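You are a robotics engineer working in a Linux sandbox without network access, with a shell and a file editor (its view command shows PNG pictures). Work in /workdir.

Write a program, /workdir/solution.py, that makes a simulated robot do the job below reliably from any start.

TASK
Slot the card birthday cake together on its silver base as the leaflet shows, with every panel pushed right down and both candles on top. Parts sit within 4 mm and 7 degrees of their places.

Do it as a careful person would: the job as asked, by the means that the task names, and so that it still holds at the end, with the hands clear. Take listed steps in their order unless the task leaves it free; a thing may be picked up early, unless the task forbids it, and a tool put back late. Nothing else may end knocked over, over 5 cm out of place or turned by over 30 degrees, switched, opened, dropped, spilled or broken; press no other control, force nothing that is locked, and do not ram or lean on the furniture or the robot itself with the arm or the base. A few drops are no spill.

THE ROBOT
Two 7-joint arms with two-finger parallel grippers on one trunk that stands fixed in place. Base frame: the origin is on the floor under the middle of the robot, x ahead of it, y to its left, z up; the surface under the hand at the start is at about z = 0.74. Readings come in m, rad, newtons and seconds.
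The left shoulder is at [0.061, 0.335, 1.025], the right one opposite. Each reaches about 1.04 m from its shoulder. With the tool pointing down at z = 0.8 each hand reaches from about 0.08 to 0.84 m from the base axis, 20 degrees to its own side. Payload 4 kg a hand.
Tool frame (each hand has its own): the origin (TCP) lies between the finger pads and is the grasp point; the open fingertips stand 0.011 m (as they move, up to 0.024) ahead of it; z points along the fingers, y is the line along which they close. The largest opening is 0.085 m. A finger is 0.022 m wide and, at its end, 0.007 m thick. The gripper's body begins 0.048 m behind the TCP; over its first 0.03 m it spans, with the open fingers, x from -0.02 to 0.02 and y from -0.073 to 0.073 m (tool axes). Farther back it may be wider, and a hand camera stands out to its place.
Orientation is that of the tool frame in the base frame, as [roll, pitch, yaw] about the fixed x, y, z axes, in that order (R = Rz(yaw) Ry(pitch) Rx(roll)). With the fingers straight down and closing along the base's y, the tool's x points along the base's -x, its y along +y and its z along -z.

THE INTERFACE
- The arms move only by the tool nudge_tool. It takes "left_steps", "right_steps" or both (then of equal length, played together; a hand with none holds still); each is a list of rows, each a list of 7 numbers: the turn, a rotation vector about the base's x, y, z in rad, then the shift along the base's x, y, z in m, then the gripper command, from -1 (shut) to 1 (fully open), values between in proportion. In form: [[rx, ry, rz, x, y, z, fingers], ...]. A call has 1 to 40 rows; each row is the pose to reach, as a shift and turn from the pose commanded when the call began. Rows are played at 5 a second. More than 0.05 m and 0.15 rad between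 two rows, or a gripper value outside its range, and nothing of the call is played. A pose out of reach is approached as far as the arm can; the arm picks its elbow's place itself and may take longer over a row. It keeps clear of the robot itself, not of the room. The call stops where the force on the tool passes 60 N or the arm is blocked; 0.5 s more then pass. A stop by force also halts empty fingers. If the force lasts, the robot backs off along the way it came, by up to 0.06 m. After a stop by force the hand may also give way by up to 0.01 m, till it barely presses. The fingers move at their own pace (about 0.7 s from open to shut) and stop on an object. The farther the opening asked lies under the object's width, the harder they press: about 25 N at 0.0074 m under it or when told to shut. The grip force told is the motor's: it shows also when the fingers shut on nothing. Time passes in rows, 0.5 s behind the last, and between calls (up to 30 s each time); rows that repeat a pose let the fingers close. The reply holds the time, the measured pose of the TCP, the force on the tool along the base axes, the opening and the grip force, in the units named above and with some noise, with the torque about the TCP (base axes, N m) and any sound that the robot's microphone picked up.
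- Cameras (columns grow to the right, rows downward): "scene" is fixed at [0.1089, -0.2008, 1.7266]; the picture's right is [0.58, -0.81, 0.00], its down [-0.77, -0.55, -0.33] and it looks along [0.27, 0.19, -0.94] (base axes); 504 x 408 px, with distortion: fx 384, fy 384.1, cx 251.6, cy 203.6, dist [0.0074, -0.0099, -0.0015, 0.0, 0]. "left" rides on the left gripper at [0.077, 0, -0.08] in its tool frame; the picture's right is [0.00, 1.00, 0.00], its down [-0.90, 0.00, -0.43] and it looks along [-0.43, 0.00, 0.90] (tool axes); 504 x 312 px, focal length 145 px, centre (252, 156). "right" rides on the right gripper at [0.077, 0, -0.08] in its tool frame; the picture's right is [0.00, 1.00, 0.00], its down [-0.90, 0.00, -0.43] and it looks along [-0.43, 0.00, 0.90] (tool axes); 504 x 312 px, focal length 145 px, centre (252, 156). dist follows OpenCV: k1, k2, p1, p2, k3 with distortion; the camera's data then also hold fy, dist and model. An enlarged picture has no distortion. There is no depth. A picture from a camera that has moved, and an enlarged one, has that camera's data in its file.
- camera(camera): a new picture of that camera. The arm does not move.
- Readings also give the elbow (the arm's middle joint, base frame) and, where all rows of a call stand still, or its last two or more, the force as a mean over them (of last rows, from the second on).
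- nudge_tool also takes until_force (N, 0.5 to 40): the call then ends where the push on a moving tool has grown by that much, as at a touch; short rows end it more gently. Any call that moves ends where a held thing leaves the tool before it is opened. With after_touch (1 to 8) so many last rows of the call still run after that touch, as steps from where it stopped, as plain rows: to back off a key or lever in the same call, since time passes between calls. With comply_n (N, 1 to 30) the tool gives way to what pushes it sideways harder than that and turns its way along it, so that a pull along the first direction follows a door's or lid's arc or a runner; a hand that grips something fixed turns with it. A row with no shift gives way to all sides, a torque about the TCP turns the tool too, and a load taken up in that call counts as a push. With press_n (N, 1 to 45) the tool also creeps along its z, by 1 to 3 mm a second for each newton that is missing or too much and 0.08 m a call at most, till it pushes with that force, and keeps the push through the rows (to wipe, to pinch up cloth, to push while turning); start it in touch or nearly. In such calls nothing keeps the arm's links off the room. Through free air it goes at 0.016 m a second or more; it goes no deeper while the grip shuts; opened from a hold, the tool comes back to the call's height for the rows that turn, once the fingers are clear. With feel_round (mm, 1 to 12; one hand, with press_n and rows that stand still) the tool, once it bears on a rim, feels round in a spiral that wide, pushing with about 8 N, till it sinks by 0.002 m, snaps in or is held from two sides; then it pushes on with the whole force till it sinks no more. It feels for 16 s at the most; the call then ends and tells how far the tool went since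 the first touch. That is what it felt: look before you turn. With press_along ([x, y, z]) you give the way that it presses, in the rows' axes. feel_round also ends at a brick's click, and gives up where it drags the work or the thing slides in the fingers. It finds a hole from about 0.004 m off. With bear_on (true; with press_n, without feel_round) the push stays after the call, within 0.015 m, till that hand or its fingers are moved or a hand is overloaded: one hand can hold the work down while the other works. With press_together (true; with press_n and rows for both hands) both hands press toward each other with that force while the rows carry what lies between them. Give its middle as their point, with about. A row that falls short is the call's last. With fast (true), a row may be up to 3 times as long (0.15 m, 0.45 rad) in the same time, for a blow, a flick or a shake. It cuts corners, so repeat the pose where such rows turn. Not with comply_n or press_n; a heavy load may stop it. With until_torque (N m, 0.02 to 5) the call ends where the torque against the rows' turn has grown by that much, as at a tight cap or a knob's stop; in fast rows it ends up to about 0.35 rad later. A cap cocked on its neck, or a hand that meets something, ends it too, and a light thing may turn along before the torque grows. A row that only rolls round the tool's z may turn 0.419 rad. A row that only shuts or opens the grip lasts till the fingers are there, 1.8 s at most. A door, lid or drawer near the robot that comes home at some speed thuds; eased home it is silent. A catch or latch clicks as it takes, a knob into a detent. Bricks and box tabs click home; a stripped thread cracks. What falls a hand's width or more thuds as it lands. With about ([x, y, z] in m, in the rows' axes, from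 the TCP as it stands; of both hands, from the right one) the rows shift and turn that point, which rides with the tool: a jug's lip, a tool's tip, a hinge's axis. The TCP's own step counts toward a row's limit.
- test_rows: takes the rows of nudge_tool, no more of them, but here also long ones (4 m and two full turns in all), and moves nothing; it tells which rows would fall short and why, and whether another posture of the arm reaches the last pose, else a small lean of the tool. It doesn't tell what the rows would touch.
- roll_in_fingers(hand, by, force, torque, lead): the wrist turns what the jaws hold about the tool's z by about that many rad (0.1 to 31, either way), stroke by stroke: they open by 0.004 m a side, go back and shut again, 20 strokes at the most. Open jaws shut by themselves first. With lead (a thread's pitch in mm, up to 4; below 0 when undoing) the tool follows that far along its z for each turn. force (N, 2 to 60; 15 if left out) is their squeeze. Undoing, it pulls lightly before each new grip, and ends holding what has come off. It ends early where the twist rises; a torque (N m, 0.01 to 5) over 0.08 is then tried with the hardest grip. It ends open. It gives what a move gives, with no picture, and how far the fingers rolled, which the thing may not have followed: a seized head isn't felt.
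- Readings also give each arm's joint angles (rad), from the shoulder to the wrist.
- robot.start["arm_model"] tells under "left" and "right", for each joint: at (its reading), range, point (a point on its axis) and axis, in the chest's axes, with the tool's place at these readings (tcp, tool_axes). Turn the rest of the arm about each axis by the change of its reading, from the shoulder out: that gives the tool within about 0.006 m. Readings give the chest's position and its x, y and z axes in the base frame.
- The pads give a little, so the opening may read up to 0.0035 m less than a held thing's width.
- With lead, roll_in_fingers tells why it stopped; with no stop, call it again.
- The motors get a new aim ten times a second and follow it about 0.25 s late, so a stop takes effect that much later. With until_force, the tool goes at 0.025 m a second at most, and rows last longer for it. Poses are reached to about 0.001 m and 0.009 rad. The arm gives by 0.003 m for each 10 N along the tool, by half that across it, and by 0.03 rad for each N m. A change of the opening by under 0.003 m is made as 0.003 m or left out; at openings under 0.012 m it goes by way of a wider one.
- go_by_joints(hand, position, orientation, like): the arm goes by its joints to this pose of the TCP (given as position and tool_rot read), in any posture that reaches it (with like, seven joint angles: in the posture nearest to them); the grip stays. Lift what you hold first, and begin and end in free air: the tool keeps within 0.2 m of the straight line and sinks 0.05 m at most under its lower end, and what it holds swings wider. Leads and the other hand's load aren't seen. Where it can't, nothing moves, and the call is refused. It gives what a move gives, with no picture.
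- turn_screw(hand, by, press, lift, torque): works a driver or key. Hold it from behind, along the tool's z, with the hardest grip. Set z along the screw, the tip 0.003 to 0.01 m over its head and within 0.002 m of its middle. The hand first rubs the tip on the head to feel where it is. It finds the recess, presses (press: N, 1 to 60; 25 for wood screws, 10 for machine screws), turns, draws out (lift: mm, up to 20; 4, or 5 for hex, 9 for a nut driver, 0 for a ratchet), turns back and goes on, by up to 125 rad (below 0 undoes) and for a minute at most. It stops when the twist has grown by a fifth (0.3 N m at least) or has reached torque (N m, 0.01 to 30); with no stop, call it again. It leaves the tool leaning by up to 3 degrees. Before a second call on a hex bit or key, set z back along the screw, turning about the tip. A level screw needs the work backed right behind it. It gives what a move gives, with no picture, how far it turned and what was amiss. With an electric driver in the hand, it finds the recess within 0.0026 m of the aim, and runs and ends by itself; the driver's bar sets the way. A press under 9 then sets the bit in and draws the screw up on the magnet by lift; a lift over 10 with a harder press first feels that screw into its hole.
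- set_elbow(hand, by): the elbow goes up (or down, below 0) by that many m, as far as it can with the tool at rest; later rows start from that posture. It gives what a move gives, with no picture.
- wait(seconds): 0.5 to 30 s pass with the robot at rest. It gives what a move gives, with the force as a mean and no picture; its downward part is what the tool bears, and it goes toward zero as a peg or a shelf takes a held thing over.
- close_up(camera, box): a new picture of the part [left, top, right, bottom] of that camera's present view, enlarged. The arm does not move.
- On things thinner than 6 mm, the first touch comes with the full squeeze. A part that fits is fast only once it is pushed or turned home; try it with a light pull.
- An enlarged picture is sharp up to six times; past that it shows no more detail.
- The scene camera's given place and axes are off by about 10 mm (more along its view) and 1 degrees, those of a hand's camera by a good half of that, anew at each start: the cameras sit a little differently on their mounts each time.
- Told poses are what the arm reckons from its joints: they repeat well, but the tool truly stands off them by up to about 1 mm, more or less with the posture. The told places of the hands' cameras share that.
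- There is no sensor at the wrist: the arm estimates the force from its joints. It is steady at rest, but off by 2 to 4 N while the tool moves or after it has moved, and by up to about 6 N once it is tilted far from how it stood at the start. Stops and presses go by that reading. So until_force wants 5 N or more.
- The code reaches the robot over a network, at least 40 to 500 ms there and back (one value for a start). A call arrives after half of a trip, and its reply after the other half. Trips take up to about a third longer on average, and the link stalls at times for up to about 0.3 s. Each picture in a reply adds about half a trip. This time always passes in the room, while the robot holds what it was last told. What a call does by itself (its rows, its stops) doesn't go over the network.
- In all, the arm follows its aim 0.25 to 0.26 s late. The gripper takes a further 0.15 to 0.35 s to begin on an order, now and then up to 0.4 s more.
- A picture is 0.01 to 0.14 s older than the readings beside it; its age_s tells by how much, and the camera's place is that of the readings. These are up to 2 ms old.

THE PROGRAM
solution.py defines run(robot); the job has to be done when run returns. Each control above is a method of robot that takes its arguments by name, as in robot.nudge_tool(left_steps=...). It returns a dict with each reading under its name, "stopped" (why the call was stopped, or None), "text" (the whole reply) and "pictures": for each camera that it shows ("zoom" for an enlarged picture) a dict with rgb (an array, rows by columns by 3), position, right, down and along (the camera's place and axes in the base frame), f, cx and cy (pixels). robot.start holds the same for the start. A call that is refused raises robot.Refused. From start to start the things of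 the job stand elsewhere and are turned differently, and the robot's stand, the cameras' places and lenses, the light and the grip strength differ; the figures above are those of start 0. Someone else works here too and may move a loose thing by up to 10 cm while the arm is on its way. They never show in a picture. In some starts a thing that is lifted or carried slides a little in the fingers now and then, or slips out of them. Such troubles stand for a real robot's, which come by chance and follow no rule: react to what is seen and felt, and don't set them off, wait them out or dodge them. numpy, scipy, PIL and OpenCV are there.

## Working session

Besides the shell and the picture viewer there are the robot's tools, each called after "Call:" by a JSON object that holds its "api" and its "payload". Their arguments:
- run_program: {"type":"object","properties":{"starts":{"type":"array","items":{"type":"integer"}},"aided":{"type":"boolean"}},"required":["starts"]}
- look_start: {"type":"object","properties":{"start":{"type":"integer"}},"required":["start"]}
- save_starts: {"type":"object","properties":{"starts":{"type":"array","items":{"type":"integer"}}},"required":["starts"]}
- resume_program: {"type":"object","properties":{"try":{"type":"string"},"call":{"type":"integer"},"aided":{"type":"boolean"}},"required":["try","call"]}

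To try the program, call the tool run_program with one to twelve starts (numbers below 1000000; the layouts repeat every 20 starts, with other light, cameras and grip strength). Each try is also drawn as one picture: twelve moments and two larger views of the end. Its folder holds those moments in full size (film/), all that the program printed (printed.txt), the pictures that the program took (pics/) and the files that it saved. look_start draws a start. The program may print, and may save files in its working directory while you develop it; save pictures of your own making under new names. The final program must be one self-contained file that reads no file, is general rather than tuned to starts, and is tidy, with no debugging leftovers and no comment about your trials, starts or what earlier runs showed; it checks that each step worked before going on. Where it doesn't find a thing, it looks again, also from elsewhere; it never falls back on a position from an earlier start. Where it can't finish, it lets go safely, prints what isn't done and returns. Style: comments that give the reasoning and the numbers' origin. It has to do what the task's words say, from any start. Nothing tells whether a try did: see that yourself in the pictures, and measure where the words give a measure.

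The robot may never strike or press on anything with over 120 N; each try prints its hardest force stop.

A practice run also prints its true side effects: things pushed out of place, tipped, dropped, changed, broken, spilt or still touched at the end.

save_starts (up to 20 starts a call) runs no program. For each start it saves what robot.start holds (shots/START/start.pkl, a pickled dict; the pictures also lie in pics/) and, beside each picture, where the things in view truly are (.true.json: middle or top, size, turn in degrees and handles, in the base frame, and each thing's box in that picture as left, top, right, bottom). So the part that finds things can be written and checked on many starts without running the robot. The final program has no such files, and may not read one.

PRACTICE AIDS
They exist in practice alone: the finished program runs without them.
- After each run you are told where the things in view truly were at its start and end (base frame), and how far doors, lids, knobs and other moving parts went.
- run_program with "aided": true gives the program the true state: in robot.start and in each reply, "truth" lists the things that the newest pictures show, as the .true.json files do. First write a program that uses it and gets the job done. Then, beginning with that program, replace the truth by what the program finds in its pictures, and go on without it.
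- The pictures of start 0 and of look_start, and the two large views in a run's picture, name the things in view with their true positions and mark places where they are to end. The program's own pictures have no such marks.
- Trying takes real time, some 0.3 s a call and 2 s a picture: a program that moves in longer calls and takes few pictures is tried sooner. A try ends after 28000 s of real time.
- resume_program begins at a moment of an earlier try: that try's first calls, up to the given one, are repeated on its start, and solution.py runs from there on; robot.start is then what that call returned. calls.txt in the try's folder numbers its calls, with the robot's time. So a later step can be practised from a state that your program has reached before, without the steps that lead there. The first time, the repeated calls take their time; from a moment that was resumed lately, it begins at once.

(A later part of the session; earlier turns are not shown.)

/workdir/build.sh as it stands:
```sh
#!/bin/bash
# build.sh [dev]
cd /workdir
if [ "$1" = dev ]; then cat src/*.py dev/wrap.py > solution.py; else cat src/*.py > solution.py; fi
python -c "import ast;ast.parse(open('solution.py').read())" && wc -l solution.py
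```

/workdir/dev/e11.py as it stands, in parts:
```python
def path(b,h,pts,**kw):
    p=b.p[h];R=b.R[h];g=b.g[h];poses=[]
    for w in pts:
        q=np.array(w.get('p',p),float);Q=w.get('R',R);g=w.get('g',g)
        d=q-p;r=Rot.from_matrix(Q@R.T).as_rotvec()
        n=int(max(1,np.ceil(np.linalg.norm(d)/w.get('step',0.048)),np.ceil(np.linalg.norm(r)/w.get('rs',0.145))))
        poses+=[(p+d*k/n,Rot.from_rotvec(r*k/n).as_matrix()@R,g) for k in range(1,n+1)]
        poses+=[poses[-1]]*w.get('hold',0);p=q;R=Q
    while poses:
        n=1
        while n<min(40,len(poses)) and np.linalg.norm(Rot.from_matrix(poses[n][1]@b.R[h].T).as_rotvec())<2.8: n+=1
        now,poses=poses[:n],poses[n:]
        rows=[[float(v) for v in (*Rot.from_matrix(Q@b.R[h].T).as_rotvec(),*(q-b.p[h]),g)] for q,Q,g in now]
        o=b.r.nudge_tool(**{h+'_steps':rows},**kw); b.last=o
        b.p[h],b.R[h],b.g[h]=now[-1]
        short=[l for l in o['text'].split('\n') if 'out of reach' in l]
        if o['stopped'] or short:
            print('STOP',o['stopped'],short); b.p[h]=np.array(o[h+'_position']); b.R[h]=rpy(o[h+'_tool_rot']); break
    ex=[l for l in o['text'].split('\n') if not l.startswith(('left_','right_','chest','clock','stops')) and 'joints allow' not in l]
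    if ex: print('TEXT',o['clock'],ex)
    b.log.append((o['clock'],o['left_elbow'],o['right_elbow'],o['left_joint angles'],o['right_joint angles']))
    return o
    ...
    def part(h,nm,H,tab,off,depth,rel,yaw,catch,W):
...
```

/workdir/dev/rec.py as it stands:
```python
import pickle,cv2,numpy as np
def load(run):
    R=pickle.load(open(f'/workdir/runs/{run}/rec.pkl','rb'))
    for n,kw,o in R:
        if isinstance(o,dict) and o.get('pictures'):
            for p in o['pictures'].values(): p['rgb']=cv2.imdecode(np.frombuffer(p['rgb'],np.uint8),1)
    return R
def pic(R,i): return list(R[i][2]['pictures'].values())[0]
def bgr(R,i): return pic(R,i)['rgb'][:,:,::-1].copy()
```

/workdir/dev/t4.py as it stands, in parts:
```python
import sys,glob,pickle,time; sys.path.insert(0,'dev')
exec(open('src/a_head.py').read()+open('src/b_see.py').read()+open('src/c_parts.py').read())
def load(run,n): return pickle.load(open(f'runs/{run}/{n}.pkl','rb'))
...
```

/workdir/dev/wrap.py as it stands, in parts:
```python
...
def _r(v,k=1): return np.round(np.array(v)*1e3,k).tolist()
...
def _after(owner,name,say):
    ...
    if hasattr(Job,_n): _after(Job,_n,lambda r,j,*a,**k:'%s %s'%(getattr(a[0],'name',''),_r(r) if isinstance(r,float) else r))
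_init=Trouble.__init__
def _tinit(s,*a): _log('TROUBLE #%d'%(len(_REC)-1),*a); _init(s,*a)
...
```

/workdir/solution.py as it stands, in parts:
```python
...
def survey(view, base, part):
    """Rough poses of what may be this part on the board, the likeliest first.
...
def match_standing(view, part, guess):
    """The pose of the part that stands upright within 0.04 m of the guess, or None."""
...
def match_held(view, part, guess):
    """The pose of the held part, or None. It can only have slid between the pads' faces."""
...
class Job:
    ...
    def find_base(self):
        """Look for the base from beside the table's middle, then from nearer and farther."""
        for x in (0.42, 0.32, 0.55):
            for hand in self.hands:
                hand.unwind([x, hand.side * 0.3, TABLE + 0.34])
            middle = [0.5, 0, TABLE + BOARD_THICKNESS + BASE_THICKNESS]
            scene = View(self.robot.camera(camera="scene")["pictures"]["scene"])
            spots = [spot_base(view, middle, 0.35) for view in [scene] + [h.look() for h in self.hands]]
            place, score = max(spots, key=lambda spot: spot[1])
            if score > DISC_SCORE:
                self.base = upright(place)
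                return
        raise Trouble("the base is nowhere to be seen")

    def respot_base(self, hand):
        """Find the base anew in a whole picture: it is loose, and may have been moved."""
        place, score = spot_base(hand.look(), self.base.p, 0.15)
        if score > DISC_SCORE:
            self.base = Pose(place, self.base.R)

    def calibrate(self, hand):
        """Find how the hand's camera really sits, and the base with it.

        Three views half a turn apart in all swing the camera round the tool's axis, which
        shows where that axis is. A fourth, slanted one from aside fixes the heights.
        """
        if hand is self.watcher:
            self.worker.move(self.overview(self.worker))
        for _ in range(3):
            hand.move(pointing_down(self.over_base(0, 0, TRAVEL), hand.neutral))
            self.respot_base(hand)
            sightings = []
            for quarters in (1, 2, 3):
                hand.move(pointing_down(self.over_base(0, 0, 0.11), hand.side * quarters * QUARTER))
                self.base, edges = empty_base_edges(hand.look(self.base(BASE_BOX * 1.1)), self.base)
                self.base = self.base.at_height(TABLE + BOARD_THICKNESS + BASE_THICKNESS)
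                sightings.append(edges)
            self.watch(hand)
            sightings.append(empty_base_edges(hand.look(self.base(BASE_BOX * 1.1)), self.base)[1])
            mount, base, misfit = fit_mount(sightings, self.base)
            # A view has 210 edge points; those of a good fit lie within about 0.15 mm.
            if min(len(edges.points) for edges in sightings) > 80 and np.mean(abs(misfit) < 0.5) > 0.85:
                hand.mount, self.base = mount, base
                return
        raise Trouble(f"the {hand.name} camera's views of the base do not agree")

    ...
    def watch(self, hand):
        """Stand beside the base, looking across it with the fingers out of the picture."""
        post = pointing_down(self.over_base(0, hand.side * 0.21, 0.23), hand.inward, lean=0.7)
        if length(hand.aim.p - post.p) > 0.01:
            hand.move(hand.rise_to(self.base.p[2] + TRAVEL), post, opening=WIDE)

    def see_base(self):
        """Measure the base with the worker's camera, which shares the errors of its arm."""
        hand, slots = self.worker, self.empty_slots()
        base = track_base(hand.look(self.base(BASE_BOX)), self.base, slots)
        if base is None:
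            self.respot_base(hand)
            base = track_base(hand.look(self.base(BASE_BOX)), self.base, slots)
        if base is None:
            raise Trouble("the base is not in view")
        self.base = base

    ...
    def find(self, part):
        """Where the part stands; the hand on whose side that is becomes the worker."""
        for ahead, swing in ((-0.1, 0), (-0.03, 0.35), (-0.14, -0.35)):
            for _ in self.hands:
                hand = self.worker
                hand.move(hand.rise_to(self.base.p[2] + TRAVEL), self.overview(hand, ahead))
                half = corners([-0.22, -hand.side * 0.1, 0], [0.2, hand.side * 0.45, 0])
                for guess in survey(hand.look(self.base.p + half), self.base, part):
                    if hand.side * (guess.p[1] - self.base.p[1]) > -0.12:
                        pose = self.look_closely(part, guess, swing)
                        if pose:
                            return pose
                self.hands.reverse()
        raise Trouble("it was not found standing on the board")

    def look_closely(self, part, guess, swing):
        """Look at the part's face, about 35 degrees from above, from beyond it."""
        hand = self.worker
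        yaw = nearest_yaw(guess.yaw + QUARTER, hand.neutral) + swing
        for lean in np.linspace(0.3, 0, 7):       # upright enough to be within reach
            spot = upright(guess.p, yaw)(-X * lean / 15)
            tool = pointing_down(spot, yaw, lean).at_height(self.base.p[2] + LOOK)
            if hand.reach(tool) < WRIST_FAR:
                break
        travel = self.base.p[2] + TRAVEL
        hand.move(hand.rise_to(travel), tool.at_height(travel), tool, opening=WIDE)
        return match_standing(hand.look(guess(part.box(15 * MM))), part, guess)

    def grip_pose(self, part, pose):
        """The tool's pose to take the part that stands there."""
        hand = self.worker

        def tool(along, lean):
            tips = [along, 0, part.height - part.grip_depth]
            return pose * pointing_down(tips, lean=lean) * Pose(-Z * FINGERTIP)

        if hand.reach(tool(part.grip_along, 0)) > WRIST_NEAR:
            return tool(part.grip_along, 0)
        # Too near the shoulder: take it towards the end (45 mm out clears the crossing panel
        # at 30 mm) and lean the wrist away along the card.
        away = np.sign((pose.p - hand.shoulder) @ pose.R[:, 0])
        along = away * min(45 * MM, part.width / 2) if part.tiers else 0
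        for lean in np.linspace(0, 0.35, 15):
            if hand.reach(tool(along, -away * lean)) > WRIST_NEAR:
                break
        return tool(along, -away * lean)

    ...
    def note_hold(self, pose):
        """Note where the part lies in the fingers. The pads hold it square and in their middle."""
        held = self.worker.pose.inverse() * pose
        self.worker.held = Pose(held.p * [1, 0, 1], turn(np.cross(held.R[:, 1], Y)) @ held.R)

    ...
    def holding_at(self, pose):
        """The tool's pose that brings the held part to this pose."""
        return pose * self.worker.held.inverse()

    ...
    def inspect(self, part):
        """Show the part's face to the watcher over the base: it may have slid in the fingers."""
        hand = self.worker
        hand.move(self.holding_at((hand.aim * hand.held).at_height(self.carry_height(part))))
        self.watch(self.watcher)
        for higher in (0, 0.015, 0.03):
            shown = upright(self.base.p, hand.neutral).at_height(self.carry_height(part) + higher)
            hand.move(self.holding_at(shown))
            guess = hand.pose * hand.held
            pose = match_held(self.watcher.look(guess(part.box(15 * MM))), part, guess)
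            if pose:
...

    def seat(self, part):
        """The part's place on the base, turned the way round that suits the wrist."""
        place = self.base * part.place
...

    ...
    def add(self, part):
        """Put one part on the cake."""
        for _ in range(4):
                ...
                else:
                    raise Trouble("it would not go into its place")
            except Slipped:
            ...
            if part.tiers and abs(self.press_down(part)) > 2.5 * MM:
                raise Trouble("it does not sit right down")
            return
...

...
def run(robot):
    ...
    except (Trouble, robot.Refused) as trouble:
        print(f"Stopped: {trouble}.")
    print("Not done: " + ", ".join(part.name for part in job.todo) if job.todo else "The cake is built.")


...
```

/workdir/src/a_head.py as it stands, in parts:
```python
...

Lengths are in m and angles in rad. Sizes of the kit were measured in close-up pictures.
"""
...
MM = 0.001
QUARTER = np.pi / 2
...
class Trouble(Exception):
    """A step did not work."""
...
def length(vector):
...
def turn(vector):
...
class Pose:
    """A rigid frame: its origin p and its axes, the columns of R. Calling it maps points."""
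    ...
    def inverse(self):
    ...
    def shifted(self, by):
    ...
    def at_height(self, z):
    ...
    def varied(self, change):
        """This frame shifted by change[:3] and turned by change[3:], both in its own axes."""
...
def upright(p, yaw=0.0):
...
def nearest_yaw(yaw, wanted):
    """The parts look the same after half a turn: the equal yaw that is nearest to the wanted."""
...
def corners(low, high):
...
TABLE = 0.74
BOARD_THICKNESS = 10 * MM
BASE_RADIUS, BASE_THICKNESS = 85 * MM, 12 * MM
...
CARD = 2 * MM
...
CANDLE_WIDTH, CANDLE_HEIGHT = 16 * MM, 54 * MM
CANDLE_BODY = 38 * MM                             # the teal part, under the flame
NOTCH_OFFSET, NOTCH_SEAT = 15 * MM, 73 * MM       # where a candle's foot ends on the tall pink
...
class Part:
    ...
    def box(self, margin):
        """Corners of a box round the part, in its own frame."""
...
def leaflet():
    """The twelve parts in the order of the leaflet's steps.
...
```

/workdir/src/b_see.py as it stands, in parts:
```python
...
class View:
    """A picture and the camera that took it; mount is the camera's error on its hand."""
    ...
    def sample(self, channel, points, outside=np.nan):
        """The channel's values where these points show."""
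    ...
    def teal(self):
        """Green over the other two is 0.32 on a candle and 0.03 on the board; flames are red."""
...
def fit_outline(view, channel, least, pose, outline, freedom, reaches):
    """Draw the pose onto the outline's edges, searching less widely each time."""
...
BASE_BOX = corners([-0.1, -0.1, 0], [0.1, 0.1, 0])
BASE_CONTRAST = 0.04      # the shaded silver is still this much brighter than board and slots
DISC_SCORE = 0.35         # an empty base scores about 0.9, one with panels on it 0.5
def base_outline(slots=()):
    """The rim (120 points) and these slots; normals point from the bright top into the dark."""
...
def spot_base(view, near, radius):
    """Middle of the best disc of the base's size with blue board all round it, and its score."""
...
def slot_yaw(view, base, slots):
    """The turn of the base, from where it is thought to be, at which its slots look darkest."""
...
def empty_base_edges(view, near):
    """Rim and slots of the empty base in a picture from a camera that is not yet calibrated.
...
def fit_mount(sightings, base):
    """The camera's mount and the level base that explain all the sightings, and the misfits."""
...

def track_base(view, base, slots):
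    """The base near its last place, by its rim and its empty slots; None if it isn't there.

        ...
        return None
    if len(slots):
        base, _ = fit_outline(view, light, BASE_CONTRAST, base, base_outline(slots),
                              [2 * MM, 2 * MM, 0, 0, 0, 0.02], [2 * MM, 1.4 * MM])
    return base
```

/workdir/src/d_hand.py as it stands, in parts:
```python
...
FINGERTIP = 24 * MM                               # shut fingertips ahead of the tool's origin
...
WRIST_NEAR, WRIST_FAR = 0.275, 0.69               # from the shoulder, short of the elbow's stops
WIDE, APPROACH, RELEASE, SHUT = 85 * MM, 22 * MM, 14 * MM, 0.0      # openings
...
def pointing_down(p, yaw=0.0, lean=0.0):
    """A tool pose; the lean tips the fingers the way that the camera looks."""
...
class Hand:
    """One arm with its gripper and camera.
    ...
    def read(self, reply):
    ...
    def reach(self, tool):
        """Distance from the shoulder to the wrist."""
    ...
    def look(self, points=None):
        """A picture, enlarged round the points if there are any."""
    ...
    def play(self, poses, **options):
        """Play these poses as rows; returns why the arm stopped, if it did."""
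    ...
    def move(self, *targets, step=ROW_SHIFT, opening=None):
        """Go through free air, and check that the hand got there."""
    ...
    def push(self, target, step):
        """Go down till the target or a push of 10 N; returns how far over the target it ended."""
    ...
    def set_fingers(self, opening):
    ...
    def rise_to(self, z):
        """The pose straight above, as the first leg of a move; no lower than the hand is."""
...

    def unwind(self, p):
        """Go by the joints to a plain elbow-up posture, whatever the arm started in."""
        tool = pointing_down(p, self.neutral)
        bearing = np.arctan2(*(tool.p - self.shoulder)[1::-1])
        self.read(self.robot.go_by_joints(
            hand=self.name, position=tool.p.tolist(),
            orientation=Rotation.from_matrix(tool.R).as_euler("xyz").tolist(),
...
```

View /workdir/view/a.png

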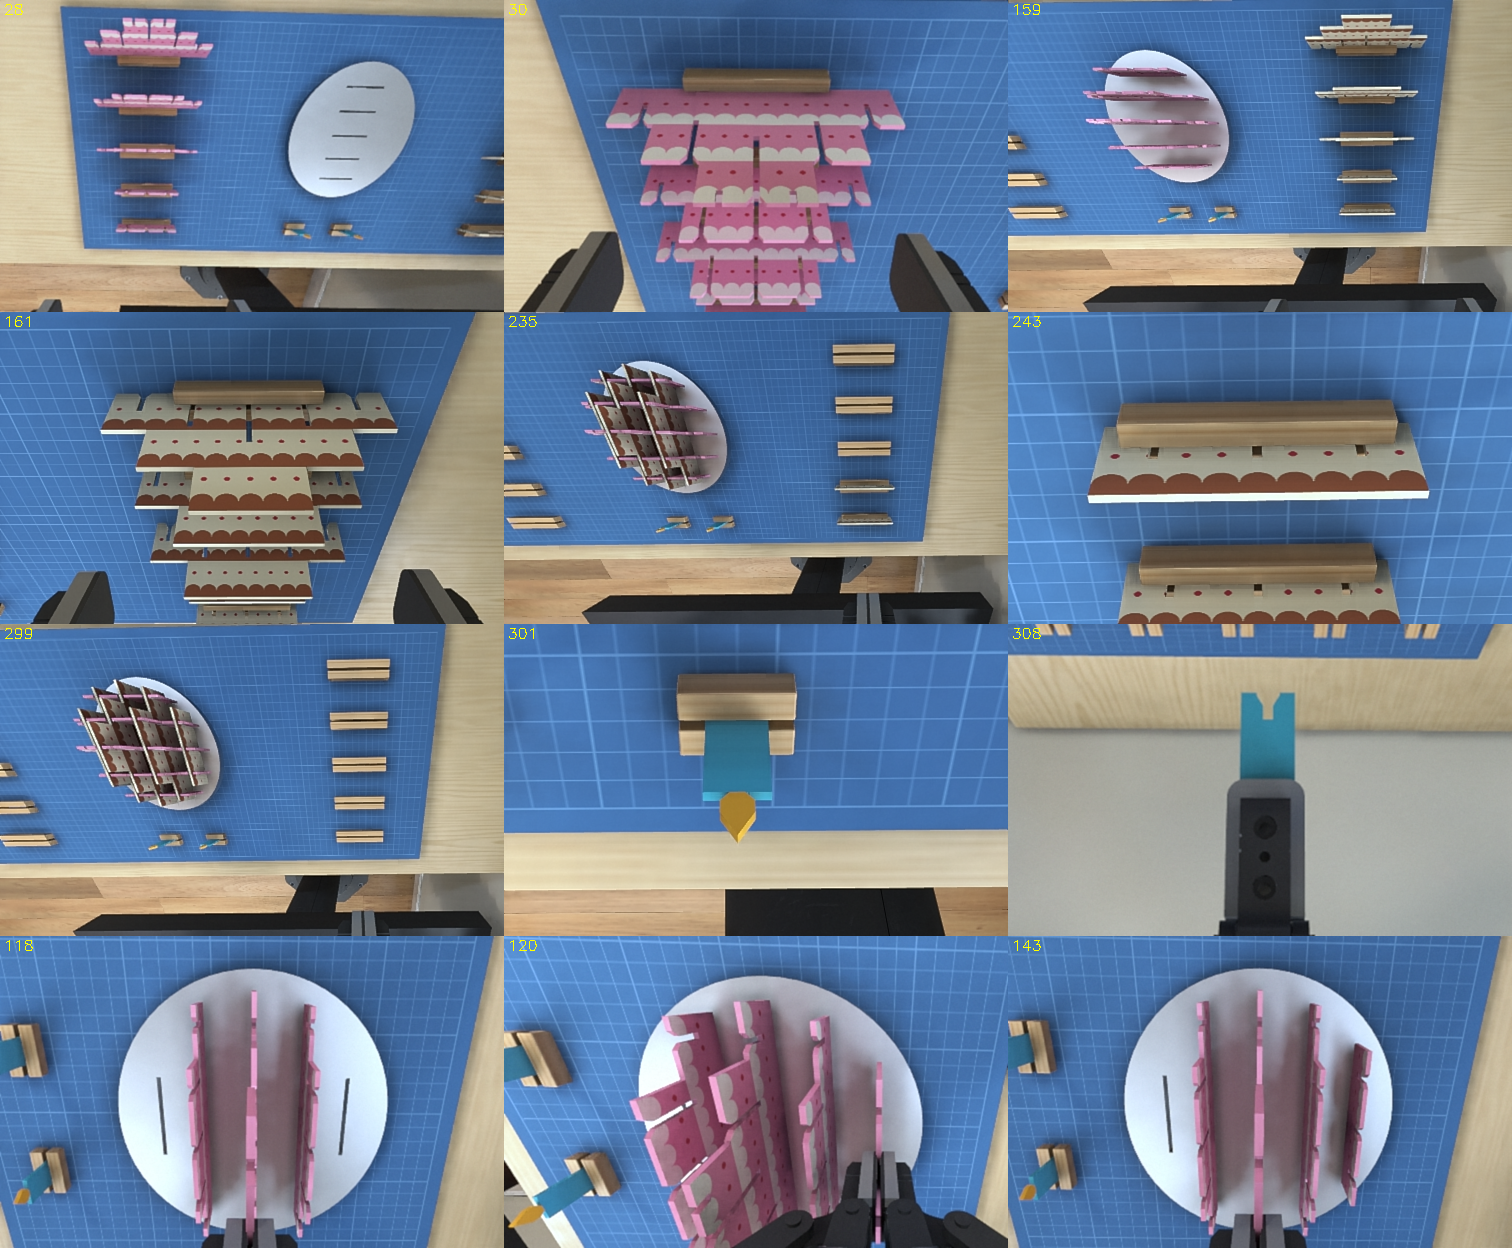

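```bash
cd /workdir && cat > dev/replay.py <<'E'
"""Re-run the current sources against a recorded try (replies are taken in order)."""
import sys,glob,os; sys.path.insert(0,'/workdir/dev')
from rec import *
SRC=''.join(open(f).read() for f in sorted(glob.glob('/workdir/src/*.py')))
def logged_mounts(run):
    G={'__name__':'sol'}; import types; m=types.ModuleType('sol'); sys.modules['sol']=m; exec(SRC,m.__dict__); S=m
    R=load(run); M={}; B={}
    zs=[i for i,(n,kw,o) in enumerate(R) if n=='close_up']
    T=[t for t in R[0][2]['truth'] if 'slotted' in t['name']][0]['centre'] if 'truth' in R[0][2] else None
    for h in('left','right'):
        ids=[i for i in zs if R[i][1]['camera']==h][:4]
        near=S.Pose([*R[ids[0]-1][2][h+'_position'][:2],.762])
        es=[S.empty_base_edges(S.View(pic(R,i)),near)[1] for i in ids]
        M[h],B[h],_=S.fit_mount(es,near)
    return S,R,M,B
E
python - <<'E'
import sys; sys.path.insert(0,'dev')
from replay import *
S,R,M,B=logged_mounts('013_start12')
for i,y in ((301,.075),(322,.155)):
    v=S.View(pic(R,i),M['right'])
    for x in (0.376,0.374):
        z=np.arange(5,60,1.)*1e-3
        P=np.c_[x+0*z,y+0.0068+0*z,0.75+z]
        print(i,x,[(int(a*1e3),round(float(t),1),int(b)) for a,t,b in zip(z,v.sample(v.teal(),P),v.sample(v.rgb[...,1],P)) if a>.034 and a<.046 or 0.009<a<.016])
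E
```

```text
301 0.376 [(9, 0.0, 104), (10, 0.0, 113), (11, 0.0, 87), (12, 0.6, 79), (13, 0.8, 88), (14, 0.8, 98), (15, 0.9, 100), (35, 1.0, 119), (36, 1.0, 118), (37, 1.0, 119), (38, 1.0, 118), (39, 1.0, 119), (40, 1.0, 121), (41, 1.0, 175), (42, 1.0, 177), (43, 1.0, 183), (44, 0.4, 115), (45, 0.0, 111)]
301 0.374 [(9, 0.6, 81), (10, 0.8, 88), (11, 0.8, 99), (12, 0.9, 100), (13, 0.9, 102), (14, 0.9, 103), (15, 0.9, 106), (35, 1.0, 119), (36, 1.0, 120), (37, 1.0, 118), (38, 1.0, 164), (39, 1.0, 175), (40, 1.0, 180), (41, 0.7, 174), (42, 0.0, 111), (43, 0.0, 119), (44, 0.0, 136), (45, 0.0, 114)]
322 0.376 [(9, 0.0, 122), (10, 0.0, 126), (11, 0.0, 129), (12, 0.5, 82), (13, 0.8, 93), (14, 0.8, 100), (15, 0.8, 102), (35, 1.0, 119), (36, 1.0, 120), (37, 1.0, 122), (38, 1.0, 122), (39, 1.0, 122), (40, 1.0, 123), (41, 1.0, 178), (42, 1.0, 187), (43, 1.0, 194), (44, 0.5, 143), (45, 0.0, 128)]
322 0.374 [(9, 0.5, 83), (10, 0.8, 94), (11, 0.8, 100), (12, 0.8, 102), (13, 0.8, 103), (14, 0.9, 106), (15, 0.9, 106), (35, 1.0, 122), (36, 1.0, 122), (37, 1.0, 123), (38, 1.0, 134), (39, 1.0, 182), (40, 1.0, 190), (41, 0.8, 187), (42, 0.0, 127), (43, 0.0, 128), (44, 0.0, 156), (45, 0.0, 129)]
```

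```bash
cd /workdir && python - <<'E'
import re
def sub(f,a,b,n=1):
    s=open(f).read(); assert s.count(a)>=1,(f,a); s=s.replace(a,b) if n==0 else s.replace(a,b,n); open(f,'w').write(s)
sub('src/a_head.py','CANDLE_BODY = 38 * MM ','CANDLE_BODY = 41 * MM ')
sub('src/b_see.py','''    if len(slots):
        base, _ = fit_outline(view, light, BASE_CONTRAST, base, base_outline(slots),
                              [2 * MM, 2 * MM, 0, 0, 0, 0.02], [2 * MM, 1.4 * MM])
    return base
''','''    if not len(slots):
        return base
    for turned in (0, slot_yaw(view, base, slots)):
        fitted, edges = fit_outline(view, light, BASE_CONTRAST, base.varied([0, 0, 0, 0, 0, turned]),
                                    base_outline(slots), [2 * MM, 2 * MM, 0, 0, 0, 0.02],
                                    [2 * MM, 1.4 * MM])
        on_slots = length(edges.points) < BASE_RADIUS - MM
        if (abs(edges.misfit(fitted)[on_slots]) < 0.5).sum() > 12 * len(slots):     # of 18 each
            return fitted
    return None
''')
sub('src/d_hand.py','''    def unwind(self, p):
        """Go by the joints to a plain elbow-up posture, whatever the arm started in."""
        tool''','''    def unwind(self, p):
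        """Go there by the joints, into a plain elbow-up posture.

        Rows leave the elbow to drift a little with each round trip, till a joint is at its end.
        """
        tool''')
E
cat > src/e_job.py <<'E'
# ----------------------------------------------------------------------------------- the job
# Heights count from the base's top. The tallest things are the panels (0.088) and, at the very
# end, the candles on them (0.127).

CARRY = 0.11              # a carried panel's lowest point
CARRY_CANDLE = 0.145
LOOK = 0.13               # the tool while it looks at a standing part
TRAVEL = 0.2              # the empty tool
OVERVIEW = 0.3
HOME = 1.5 * MM           # touch tells a height to 0.6 mm, the cameras to 0.9 mm


class Job:
    def __init__(self, robot):
        self.robot = robot
        self.hands = [Hand(robot, "left"), Hand(robot, "right")]    # the worker, the watcher
        self.base = None
        self.todo = leaflet()
        self.emptied = []         # where the parts that are on the cake were taken from

    @property
    def worker(self):
        return self.hands[0]

    @property
    def watcher(self):
        return self.hands[1]

    def over_base(self, x, y, z):
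        return self.base.p + [x, y, z]

    def do(self):
        self.find_base()
        self.calibrate(self.worker)
        self.go_aside(self.worker)
        self.calibrate(self.watcher)
        while self.todo:
            self.add(self.todo[0])
            self.todo.pop(0)

    # ---- the base and the cameras

    def find_base(self):
        """Look for the base from beside the table's middle, then from nearer and farther."""
        for x in (0.45, 0.35, 0.55):
            for hand in self.hands:
                hand.unwind([x, hand.side * 0.3, TABLE + 0.34])
            middle = [0.5, 0, TABLE + BOARD_THICKNESS + BASE_THICKNESS]
            scene = View(self.robot.camera(camera="scene")["pictures"]["scene"])
            spots = [spot_base(view, middle, 0.35) for view in [scene] + [h.look() for h in self.hands]]
            place, score = max(spots, key=lambda spot: spot[1])
            if score > DISC_SCORE:
                self.base = upright(place)
                return
        raise Trouble("the base is nowhere to be seen")

    def respot_base(self, hand):
        """Find the base anew in a whole picture: it is loose, and may have been moved."""
        place, score = spot_base(hand.look(), self.base.p, 0.15)
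        if score > DISC_SCORE:
            self.base = Pose(place, self.base.R)

    def calibrate(self, hand):
        """Find how the hand's camera really sits, and the base with it.

        Three views half a turn apart in all swing the camera round the tool's axis, which
        shows where that axis is. A fourth, slanted one from aside fixes the heights.
        """
        for _ in range(3):
            hand.move(pointing_down(self.over_base(0, 0, TRAVEL), hand.neutral))
            self.respot_base(hand)
            sightings = []
            for quarters in (1, 2, 3):
                hand.move(pointing_down(self.over_base(0, 0, 0.11), hand.side * quarters * QUARTER))
                seen, edges = empty_base_edges(hand.look(self.base(BASE_BOX * 1.1)), self.base)
                self.base = seen.at_height(self.base.p[2])
                sightings.append(edges)
            self.watch(hand)
            sightings.append(empty_base_edges(hand.look(self.base(BASE_BOX * 1.1)), self.base)[1])
            mount, base, misfit = fit_mount(sightings, self.base)
            # A view has 210 edge points; those of a good fit lie within about 0.15 mm.
            if min(len(edges.points) for edges in sightings) > 80 and np.mean(abs(misfit) < 0.5) > 0.85:
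                hand.mount, self.base = mount, base
                return
        raise Trouble(f"the {hand.name} camera's views of the base do not agree")

    def go_aside(self, hand, ahead=0.0):
        """Go high over the hand's half of the board, well clear of the other hand."""
        if hand.aim.p[2] < self.base.p[2] + TRAVEL - 0.01:
            hand.move(hand.rise_to(self.base.p[2] + TRAVEL))
        hand.unwind(self.over_base(ahead, hand.side * 0.29, OVERVIEW))

    def watch(self, hand):
        """Stand beside the base, looking across it with the fingers out of the picture."""
        post = pointing_down(self.over_base(0, hand.side * 0.21, 0.23), hand.inward, lean=0.7)
        if length(hand.aim.p - post.p) > 0.015:
            hand.move(hand.rise_to(self.base.p[2] + TRAVEL), post, opening=WIDE)

    def see_base(self, slots=()):
        """Measure the base with the worker's camera, which shares the errors of its arm."""
        hand = self.worker
        base = track_base(hand.look(self.base(BASE_BOX)), self.base, slots)
        if base is None:
            self.respot_base(hand)
            base = track_base(hand.look(self.base(BASE_BOX)), self.base, slots)
        if base is None:
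            raise Trouble("the base is not in view")
        self.base = base

    # ---- finding and taking a part

    def find(self, part):
        """Where the part stands; the hand on whose side that is becomes the worker."""
        for ahead, swing in ((0, 0), (-0.06, 0.35), (0.04, -0.35)):
            for _ in self.hands:
                hand = self.worker
                self.go_aside(hand, ahead)
                half = corners([-0.22, -hand.side * 0.1, 0], [0.2, hand.side * 0.45, 0])
                guesses = survey(hand.look(self.base.p + half), self.base, part)
                # An empty holder looks much like a small panel, so those come last.
                guesses.sort(key=lambda guess: any(length(guess.p - p) < 0.025 for p in self.emptied))
                for guess in guesses:
                    if hand.side * (guess.p[1] - self.base.p[1]) > -0.12:
                        pose = self.look_closely(part, guess, swing)
                        if pose:
                            return pose
                self.hands.reverse()
        raise Trouble("it was not found standing on the board")

    def look_closely(self, part, guess, swing):
        """Look at the part's face, about 35 degrees from above, from beyond it."""
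        hand = self.worker
        yaw = nearest_yaw(guess.yaw + QUARTER, hand.neutral) + swing
        for lean in np.linspace(0.3, 0, 7):       # upright enough to be within reach
            spot = upright(guess.p, yaw)(-X * lean / 15)
            tool = pointing_down(spot, yaw, lean).at_height(self.base.p[2] + LOOK)
            if hand.reach(tool) < WRIST_FAR:
                break
        travel = self.base.p[2] + TRAVEL
        hand.move(hand.rise_to(travel), tool.at_height(travel), tool, opening=WIDE)
        return match_standing(hand.look(guess(part.box(15 * MM))), part, guess)

    def grip_pose(self, part, pose):
        """The tool's pose to take the part that stands there."""
        hand = self.worker

        def tool(along, lean):
            tips = [along, 0, part.height - part.grip_depth]
            return pose * pointing_down(tips, lean=lean) * Pose(-Z * FINGERTIP)

        if hand.reach(tool(part.grip_along, 0)) > WRIST_NEAR:
            return tool(part.grip_along, 0)
        # Too near the shoulder: take it towards the end (45 mm out clears the crossing panel
        # at 30 mm) and lean the wrist away along the card.
        away = np.sign((pose.p - hand.shoulder) @ pose.R[:, 0])
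        along = away * min(45 * MM, part.width / 2) if part.tiers else 0
        for lean in np.linspace(0, 0.35, 15):
            if hand.reach(tool(along, -away * lean)) > WRIST_NEAR:
                break
        return tool(along, -away * lean)

    def take(self, part, pose):
        """Grip the part by its faces and draw it straight up; False if the grip failed."""
        hand = self.worker
        tool = self.grip_pose(part, pose)
        over = tool.at_height(self.base.p[2] + LOOK)
        hand.move(hand.rise_to(over.p[2]), over, tool.shifted(Z * 0.025), opening=APPROACH)
        if hand.push(tool, step=5 * MM) < 3 * MM:
            hand.set_fingers(SHUT)
            if CARD / 2 < hand.width < 2 * CARD:
                self.note_hold(pose)
                hand.move(hand.aim.shifted(Z * 0.02), step=0.01)
                return True
        self.let_go()
        return False

    def note_hold(self, pose):
        """Note where the part lies in the fingers. The pads hold it square and in their middle."""
        held = self.worker.pose.inverse() * pose
        self.worker.held = Pose(held.p * [1, 0, 1], turn(np.cross(held.R[:, 1], Y)) @ held.R)

    # ---- putting it in

    def holding_at(self, pose):
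        """The tool's pose that brings the held part to this pose."""
        return pose * self.worker.held.inverse()

    def inspect(self, part):
        """Show the part's face to the watcher over the base: it may have slid in the fingers."""
        hand = self.worker
        for higher in (0, 0.015, 0.03):
            z = self.base.p[2] + (CARRY + part.tab if part.tiers else CARRY_CANDLE) + higher
            hand.move(self.holding_at((hand.aim * hand.held).at_height(z)),
                      self.holding_at(upright(self.base.p, hand.neutral).at_height(z)))
            self.watch(self.watcher)
            guess = hand.pose * hand.held
            pose = match_held(self.watcher.look(guess(part.box(15 * MM))), part, guess)
            if pose:
                self.note_hold(pose)
                return

    def seat(self, part):
        """The part's place on the base, turned the way round that suits the wrist."""
        place = self.base * part.place
        return upright(place.p, nearest_yaw(place.yaw, self.worker.side * 2.5 * QUARTER))

    def slot_in(self, part):
        """Bring the part over its place and lower it in; returns how high it ended, if in."""
        hand = self.worker
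        shown = hand.aim * hand.held
        if part.colour == "pink":
            # From high over the middle, along the slots, all the empty outer ones are in view.
            hand.move(self.holding_at(Pose(shown.p, self.seat(part).R)))
            slots = np.array([other.place.p[0] for other in self.todo if other.colour == "pink"])
            self.see_base(slots[slots != 0])
        else:
            self.see_base()
        seat = self.seat(part)
        hand.move(self.holding_at(seat.at_height(shown.p[2])),
                  self.holding_at(seat.shifted(Z * (part.catch + 10 * MM))), step=0.03)
        self.see_base()
        return self.lower(self.seat(part), part.catch)

    def lower(self, seat, catch):
        """Feel the held part into its slot and lower it till it bears; returns how high that is.

        The slot takes it within about 0.4 mm across, and the aim is good to about 1 mm. So it
        taps, each time at the likeliest offset that has not yet been found blocked.
        """
        hand = self.worker
        offsets = np.linspace(-2.5, 2.5, 101) * MM
        chance = np.exp(-(offsets / MM) ** 2 / 2)
        for _ in range(10):
            line = seat.shifted(seat.R[:, 1] * offsets[chance.argmax()])
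            hand.push(self.holding_at(line.shifted(Z * (catch + 3 * MM))), step=5 * MM)
            if hand.push(self.holding_at(line.shifted(Z * (catch - 4 * MM))), step=4 * MM) < 2 * MM:
                return hand.push(self.holding_at(line.shifted(-Z * 5 * MM)), step=5 * MM) - 5 * MM
            tapped = (seat.inverse() * hand.pose * hand.held).p[1]
            chance *= 1 - 0.9 * np.exp(-((offsets - tapped) / (0.35 * MM)) ** 2)
        return np.inf

    def let_go(self):
        """Take the push off, open just enough, and draw the fingers straight up."""
        hand = self.worker
        hand.held = None
        hand.play([hand.pose])
        hand.set_fingers(max(RELEASE, hand.opening))
        hand.move(hand.aim.shifted(Z * 0.035), step=0.02)

    def press_down(self, part):
        """Push on the panel's top edge with the shut fingertips; returns how proud it stands."""
        hand = self.worker
        tips = pointing_down([part.grip_along, 0, part.height])
        tool = self.seat(part) * tips * Pose(-Z * FINGERTIP)
        hand.move(tool.shifted(Z * 0.035), opening=SHUT)
        proud = hand.push(tool.shifted(-Z * 6 * MM), step=5 * MM) - 6 * MM
        hand.move(tool.shifted(Z * 0.035))
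        return proud

    def put_in(self, part):
        """Bring the held part home, and let go of it."""
        for _ in range(4):
            self.inspect(part)
            height = self.slot_in(part)
            if abs(height) < HOME:
                self.let_go()
                return
            if part.tiers and -3 * MM < height < 8 * MM:
                # It is in, but stands proud or slid since it was seen: its top edge tells.
                self.let_go()
                if abs(self.press_down(part)) > 2.5 * MM:
                    raise Trouble("it does not sit right down")
                return
        raise Trouble("it would not go into its place")

    def add(self, part):
        """Put one part on the cake."""
        for _ in range(5):
            pose = self.find(part)
            self.watch(self.watcher)
            wanted = self.worker.side * (2.5 if part.tiers else 1.5) * QUARTER
            pose = upright(pose.p, nearest_yaw(pose.yaw, wanted))
            try:
                if self.take(part, pose):
                    self.put_in(part)
                    self.emptied.append(pose.p)
                    return
            except Slipped:
                pass
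        raise Trouble("the fingers did not get a lasting hold of it")

    def finish(self):
        for hand in self.hands:
            self.go_aside(hand)


def run(robot):
    job = Job(robot)
    try:
        job.do()
        job.finish()
    except (Trouble, robot.Refused) as trouble:
        print(f"Stopped: {trouble}.")
    print("Not done: " + ", ".join(part.name for part in job.todo) if job.todo else "The cake is built.")
E
python - <<'E'
s=open('/workdir/dev/wrap.py').read()
s=s.replace("_init=Trouble.__init__","""_after(Hand,'unwind',lambda r,h,p:'%s off %s q %s'%(h.name,_r(h.pose.p-p),_ST['last'][h.name+'_joint angles']))
_init=Trouble.__init__""")
open('/workdir/dev/wrap.py','w').write(s)
E
cat > dev/summ.py <<'E'
"""Summary of dev runs: python dev/summ.py 014"""
import sys,glob,re,pickle,numpy as np
for d in sorted(glob.glob(f'/workdir/runs/{sys.argv[1]}_start*'),key=lambda d:int(d.split('start')[1])):
    L=open(d+'/log.txt').read().split('\n'); R=pickle.load(open(d+'/rec.pkl','rb'))
    O=[o for n,k,o in R if isinstance(o,dict) and 'left_elbow' in o]
    By=[float(re.search(r'base \[([-\d.]+), ([-\d.]+)',l).group(2))/1e3 for l in L if 'fit_mount' in l]
    taps=[];n=0
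    for l in L:
        if ' push ' in l: n+=1
        if 'track_base' in l: n=0
        if ' lower ' in l: taps.append('%d:%s'%(n//2,l.split('lower')[1].split()[0]))
    print('==',d.split('/')[-1],'t=%d'%O[-1]['clock'],open(d+'/printed.txt').read().strip()[-150:].replace('\n',' | '))
    print('   taps',' '.join(taps),'| relbow-By %.2f q4max %.2f'%(min(o['right_elbow'][1] for o in O[3:])-(By or [0])[0],max(max(o['left_joint angles'][3],o['right_joint angles'][3]) for o in O)))
    for l in L:
        m=re.search(r'match_held from guess \[(.*?)\] tilt (\S+)',l)
        big=m and (max(abs(float(v)) for v in m.group(1).split(','))>2 or abs(float(m.group(2)))>1)
        e=re.search(r'err \[(.*?)\]',l); bad=e and max(abs(float(v)) for v in e.group(1).split(','))>2
        if big or bad or re.search('TROUBLE|STOP|TEXT|REFUSED|press_down|logfail|(match_\\w+|track_base) None',l): print('  ',l[:170])
E
./build.sh dev
```

```text
1050 solution.py
```

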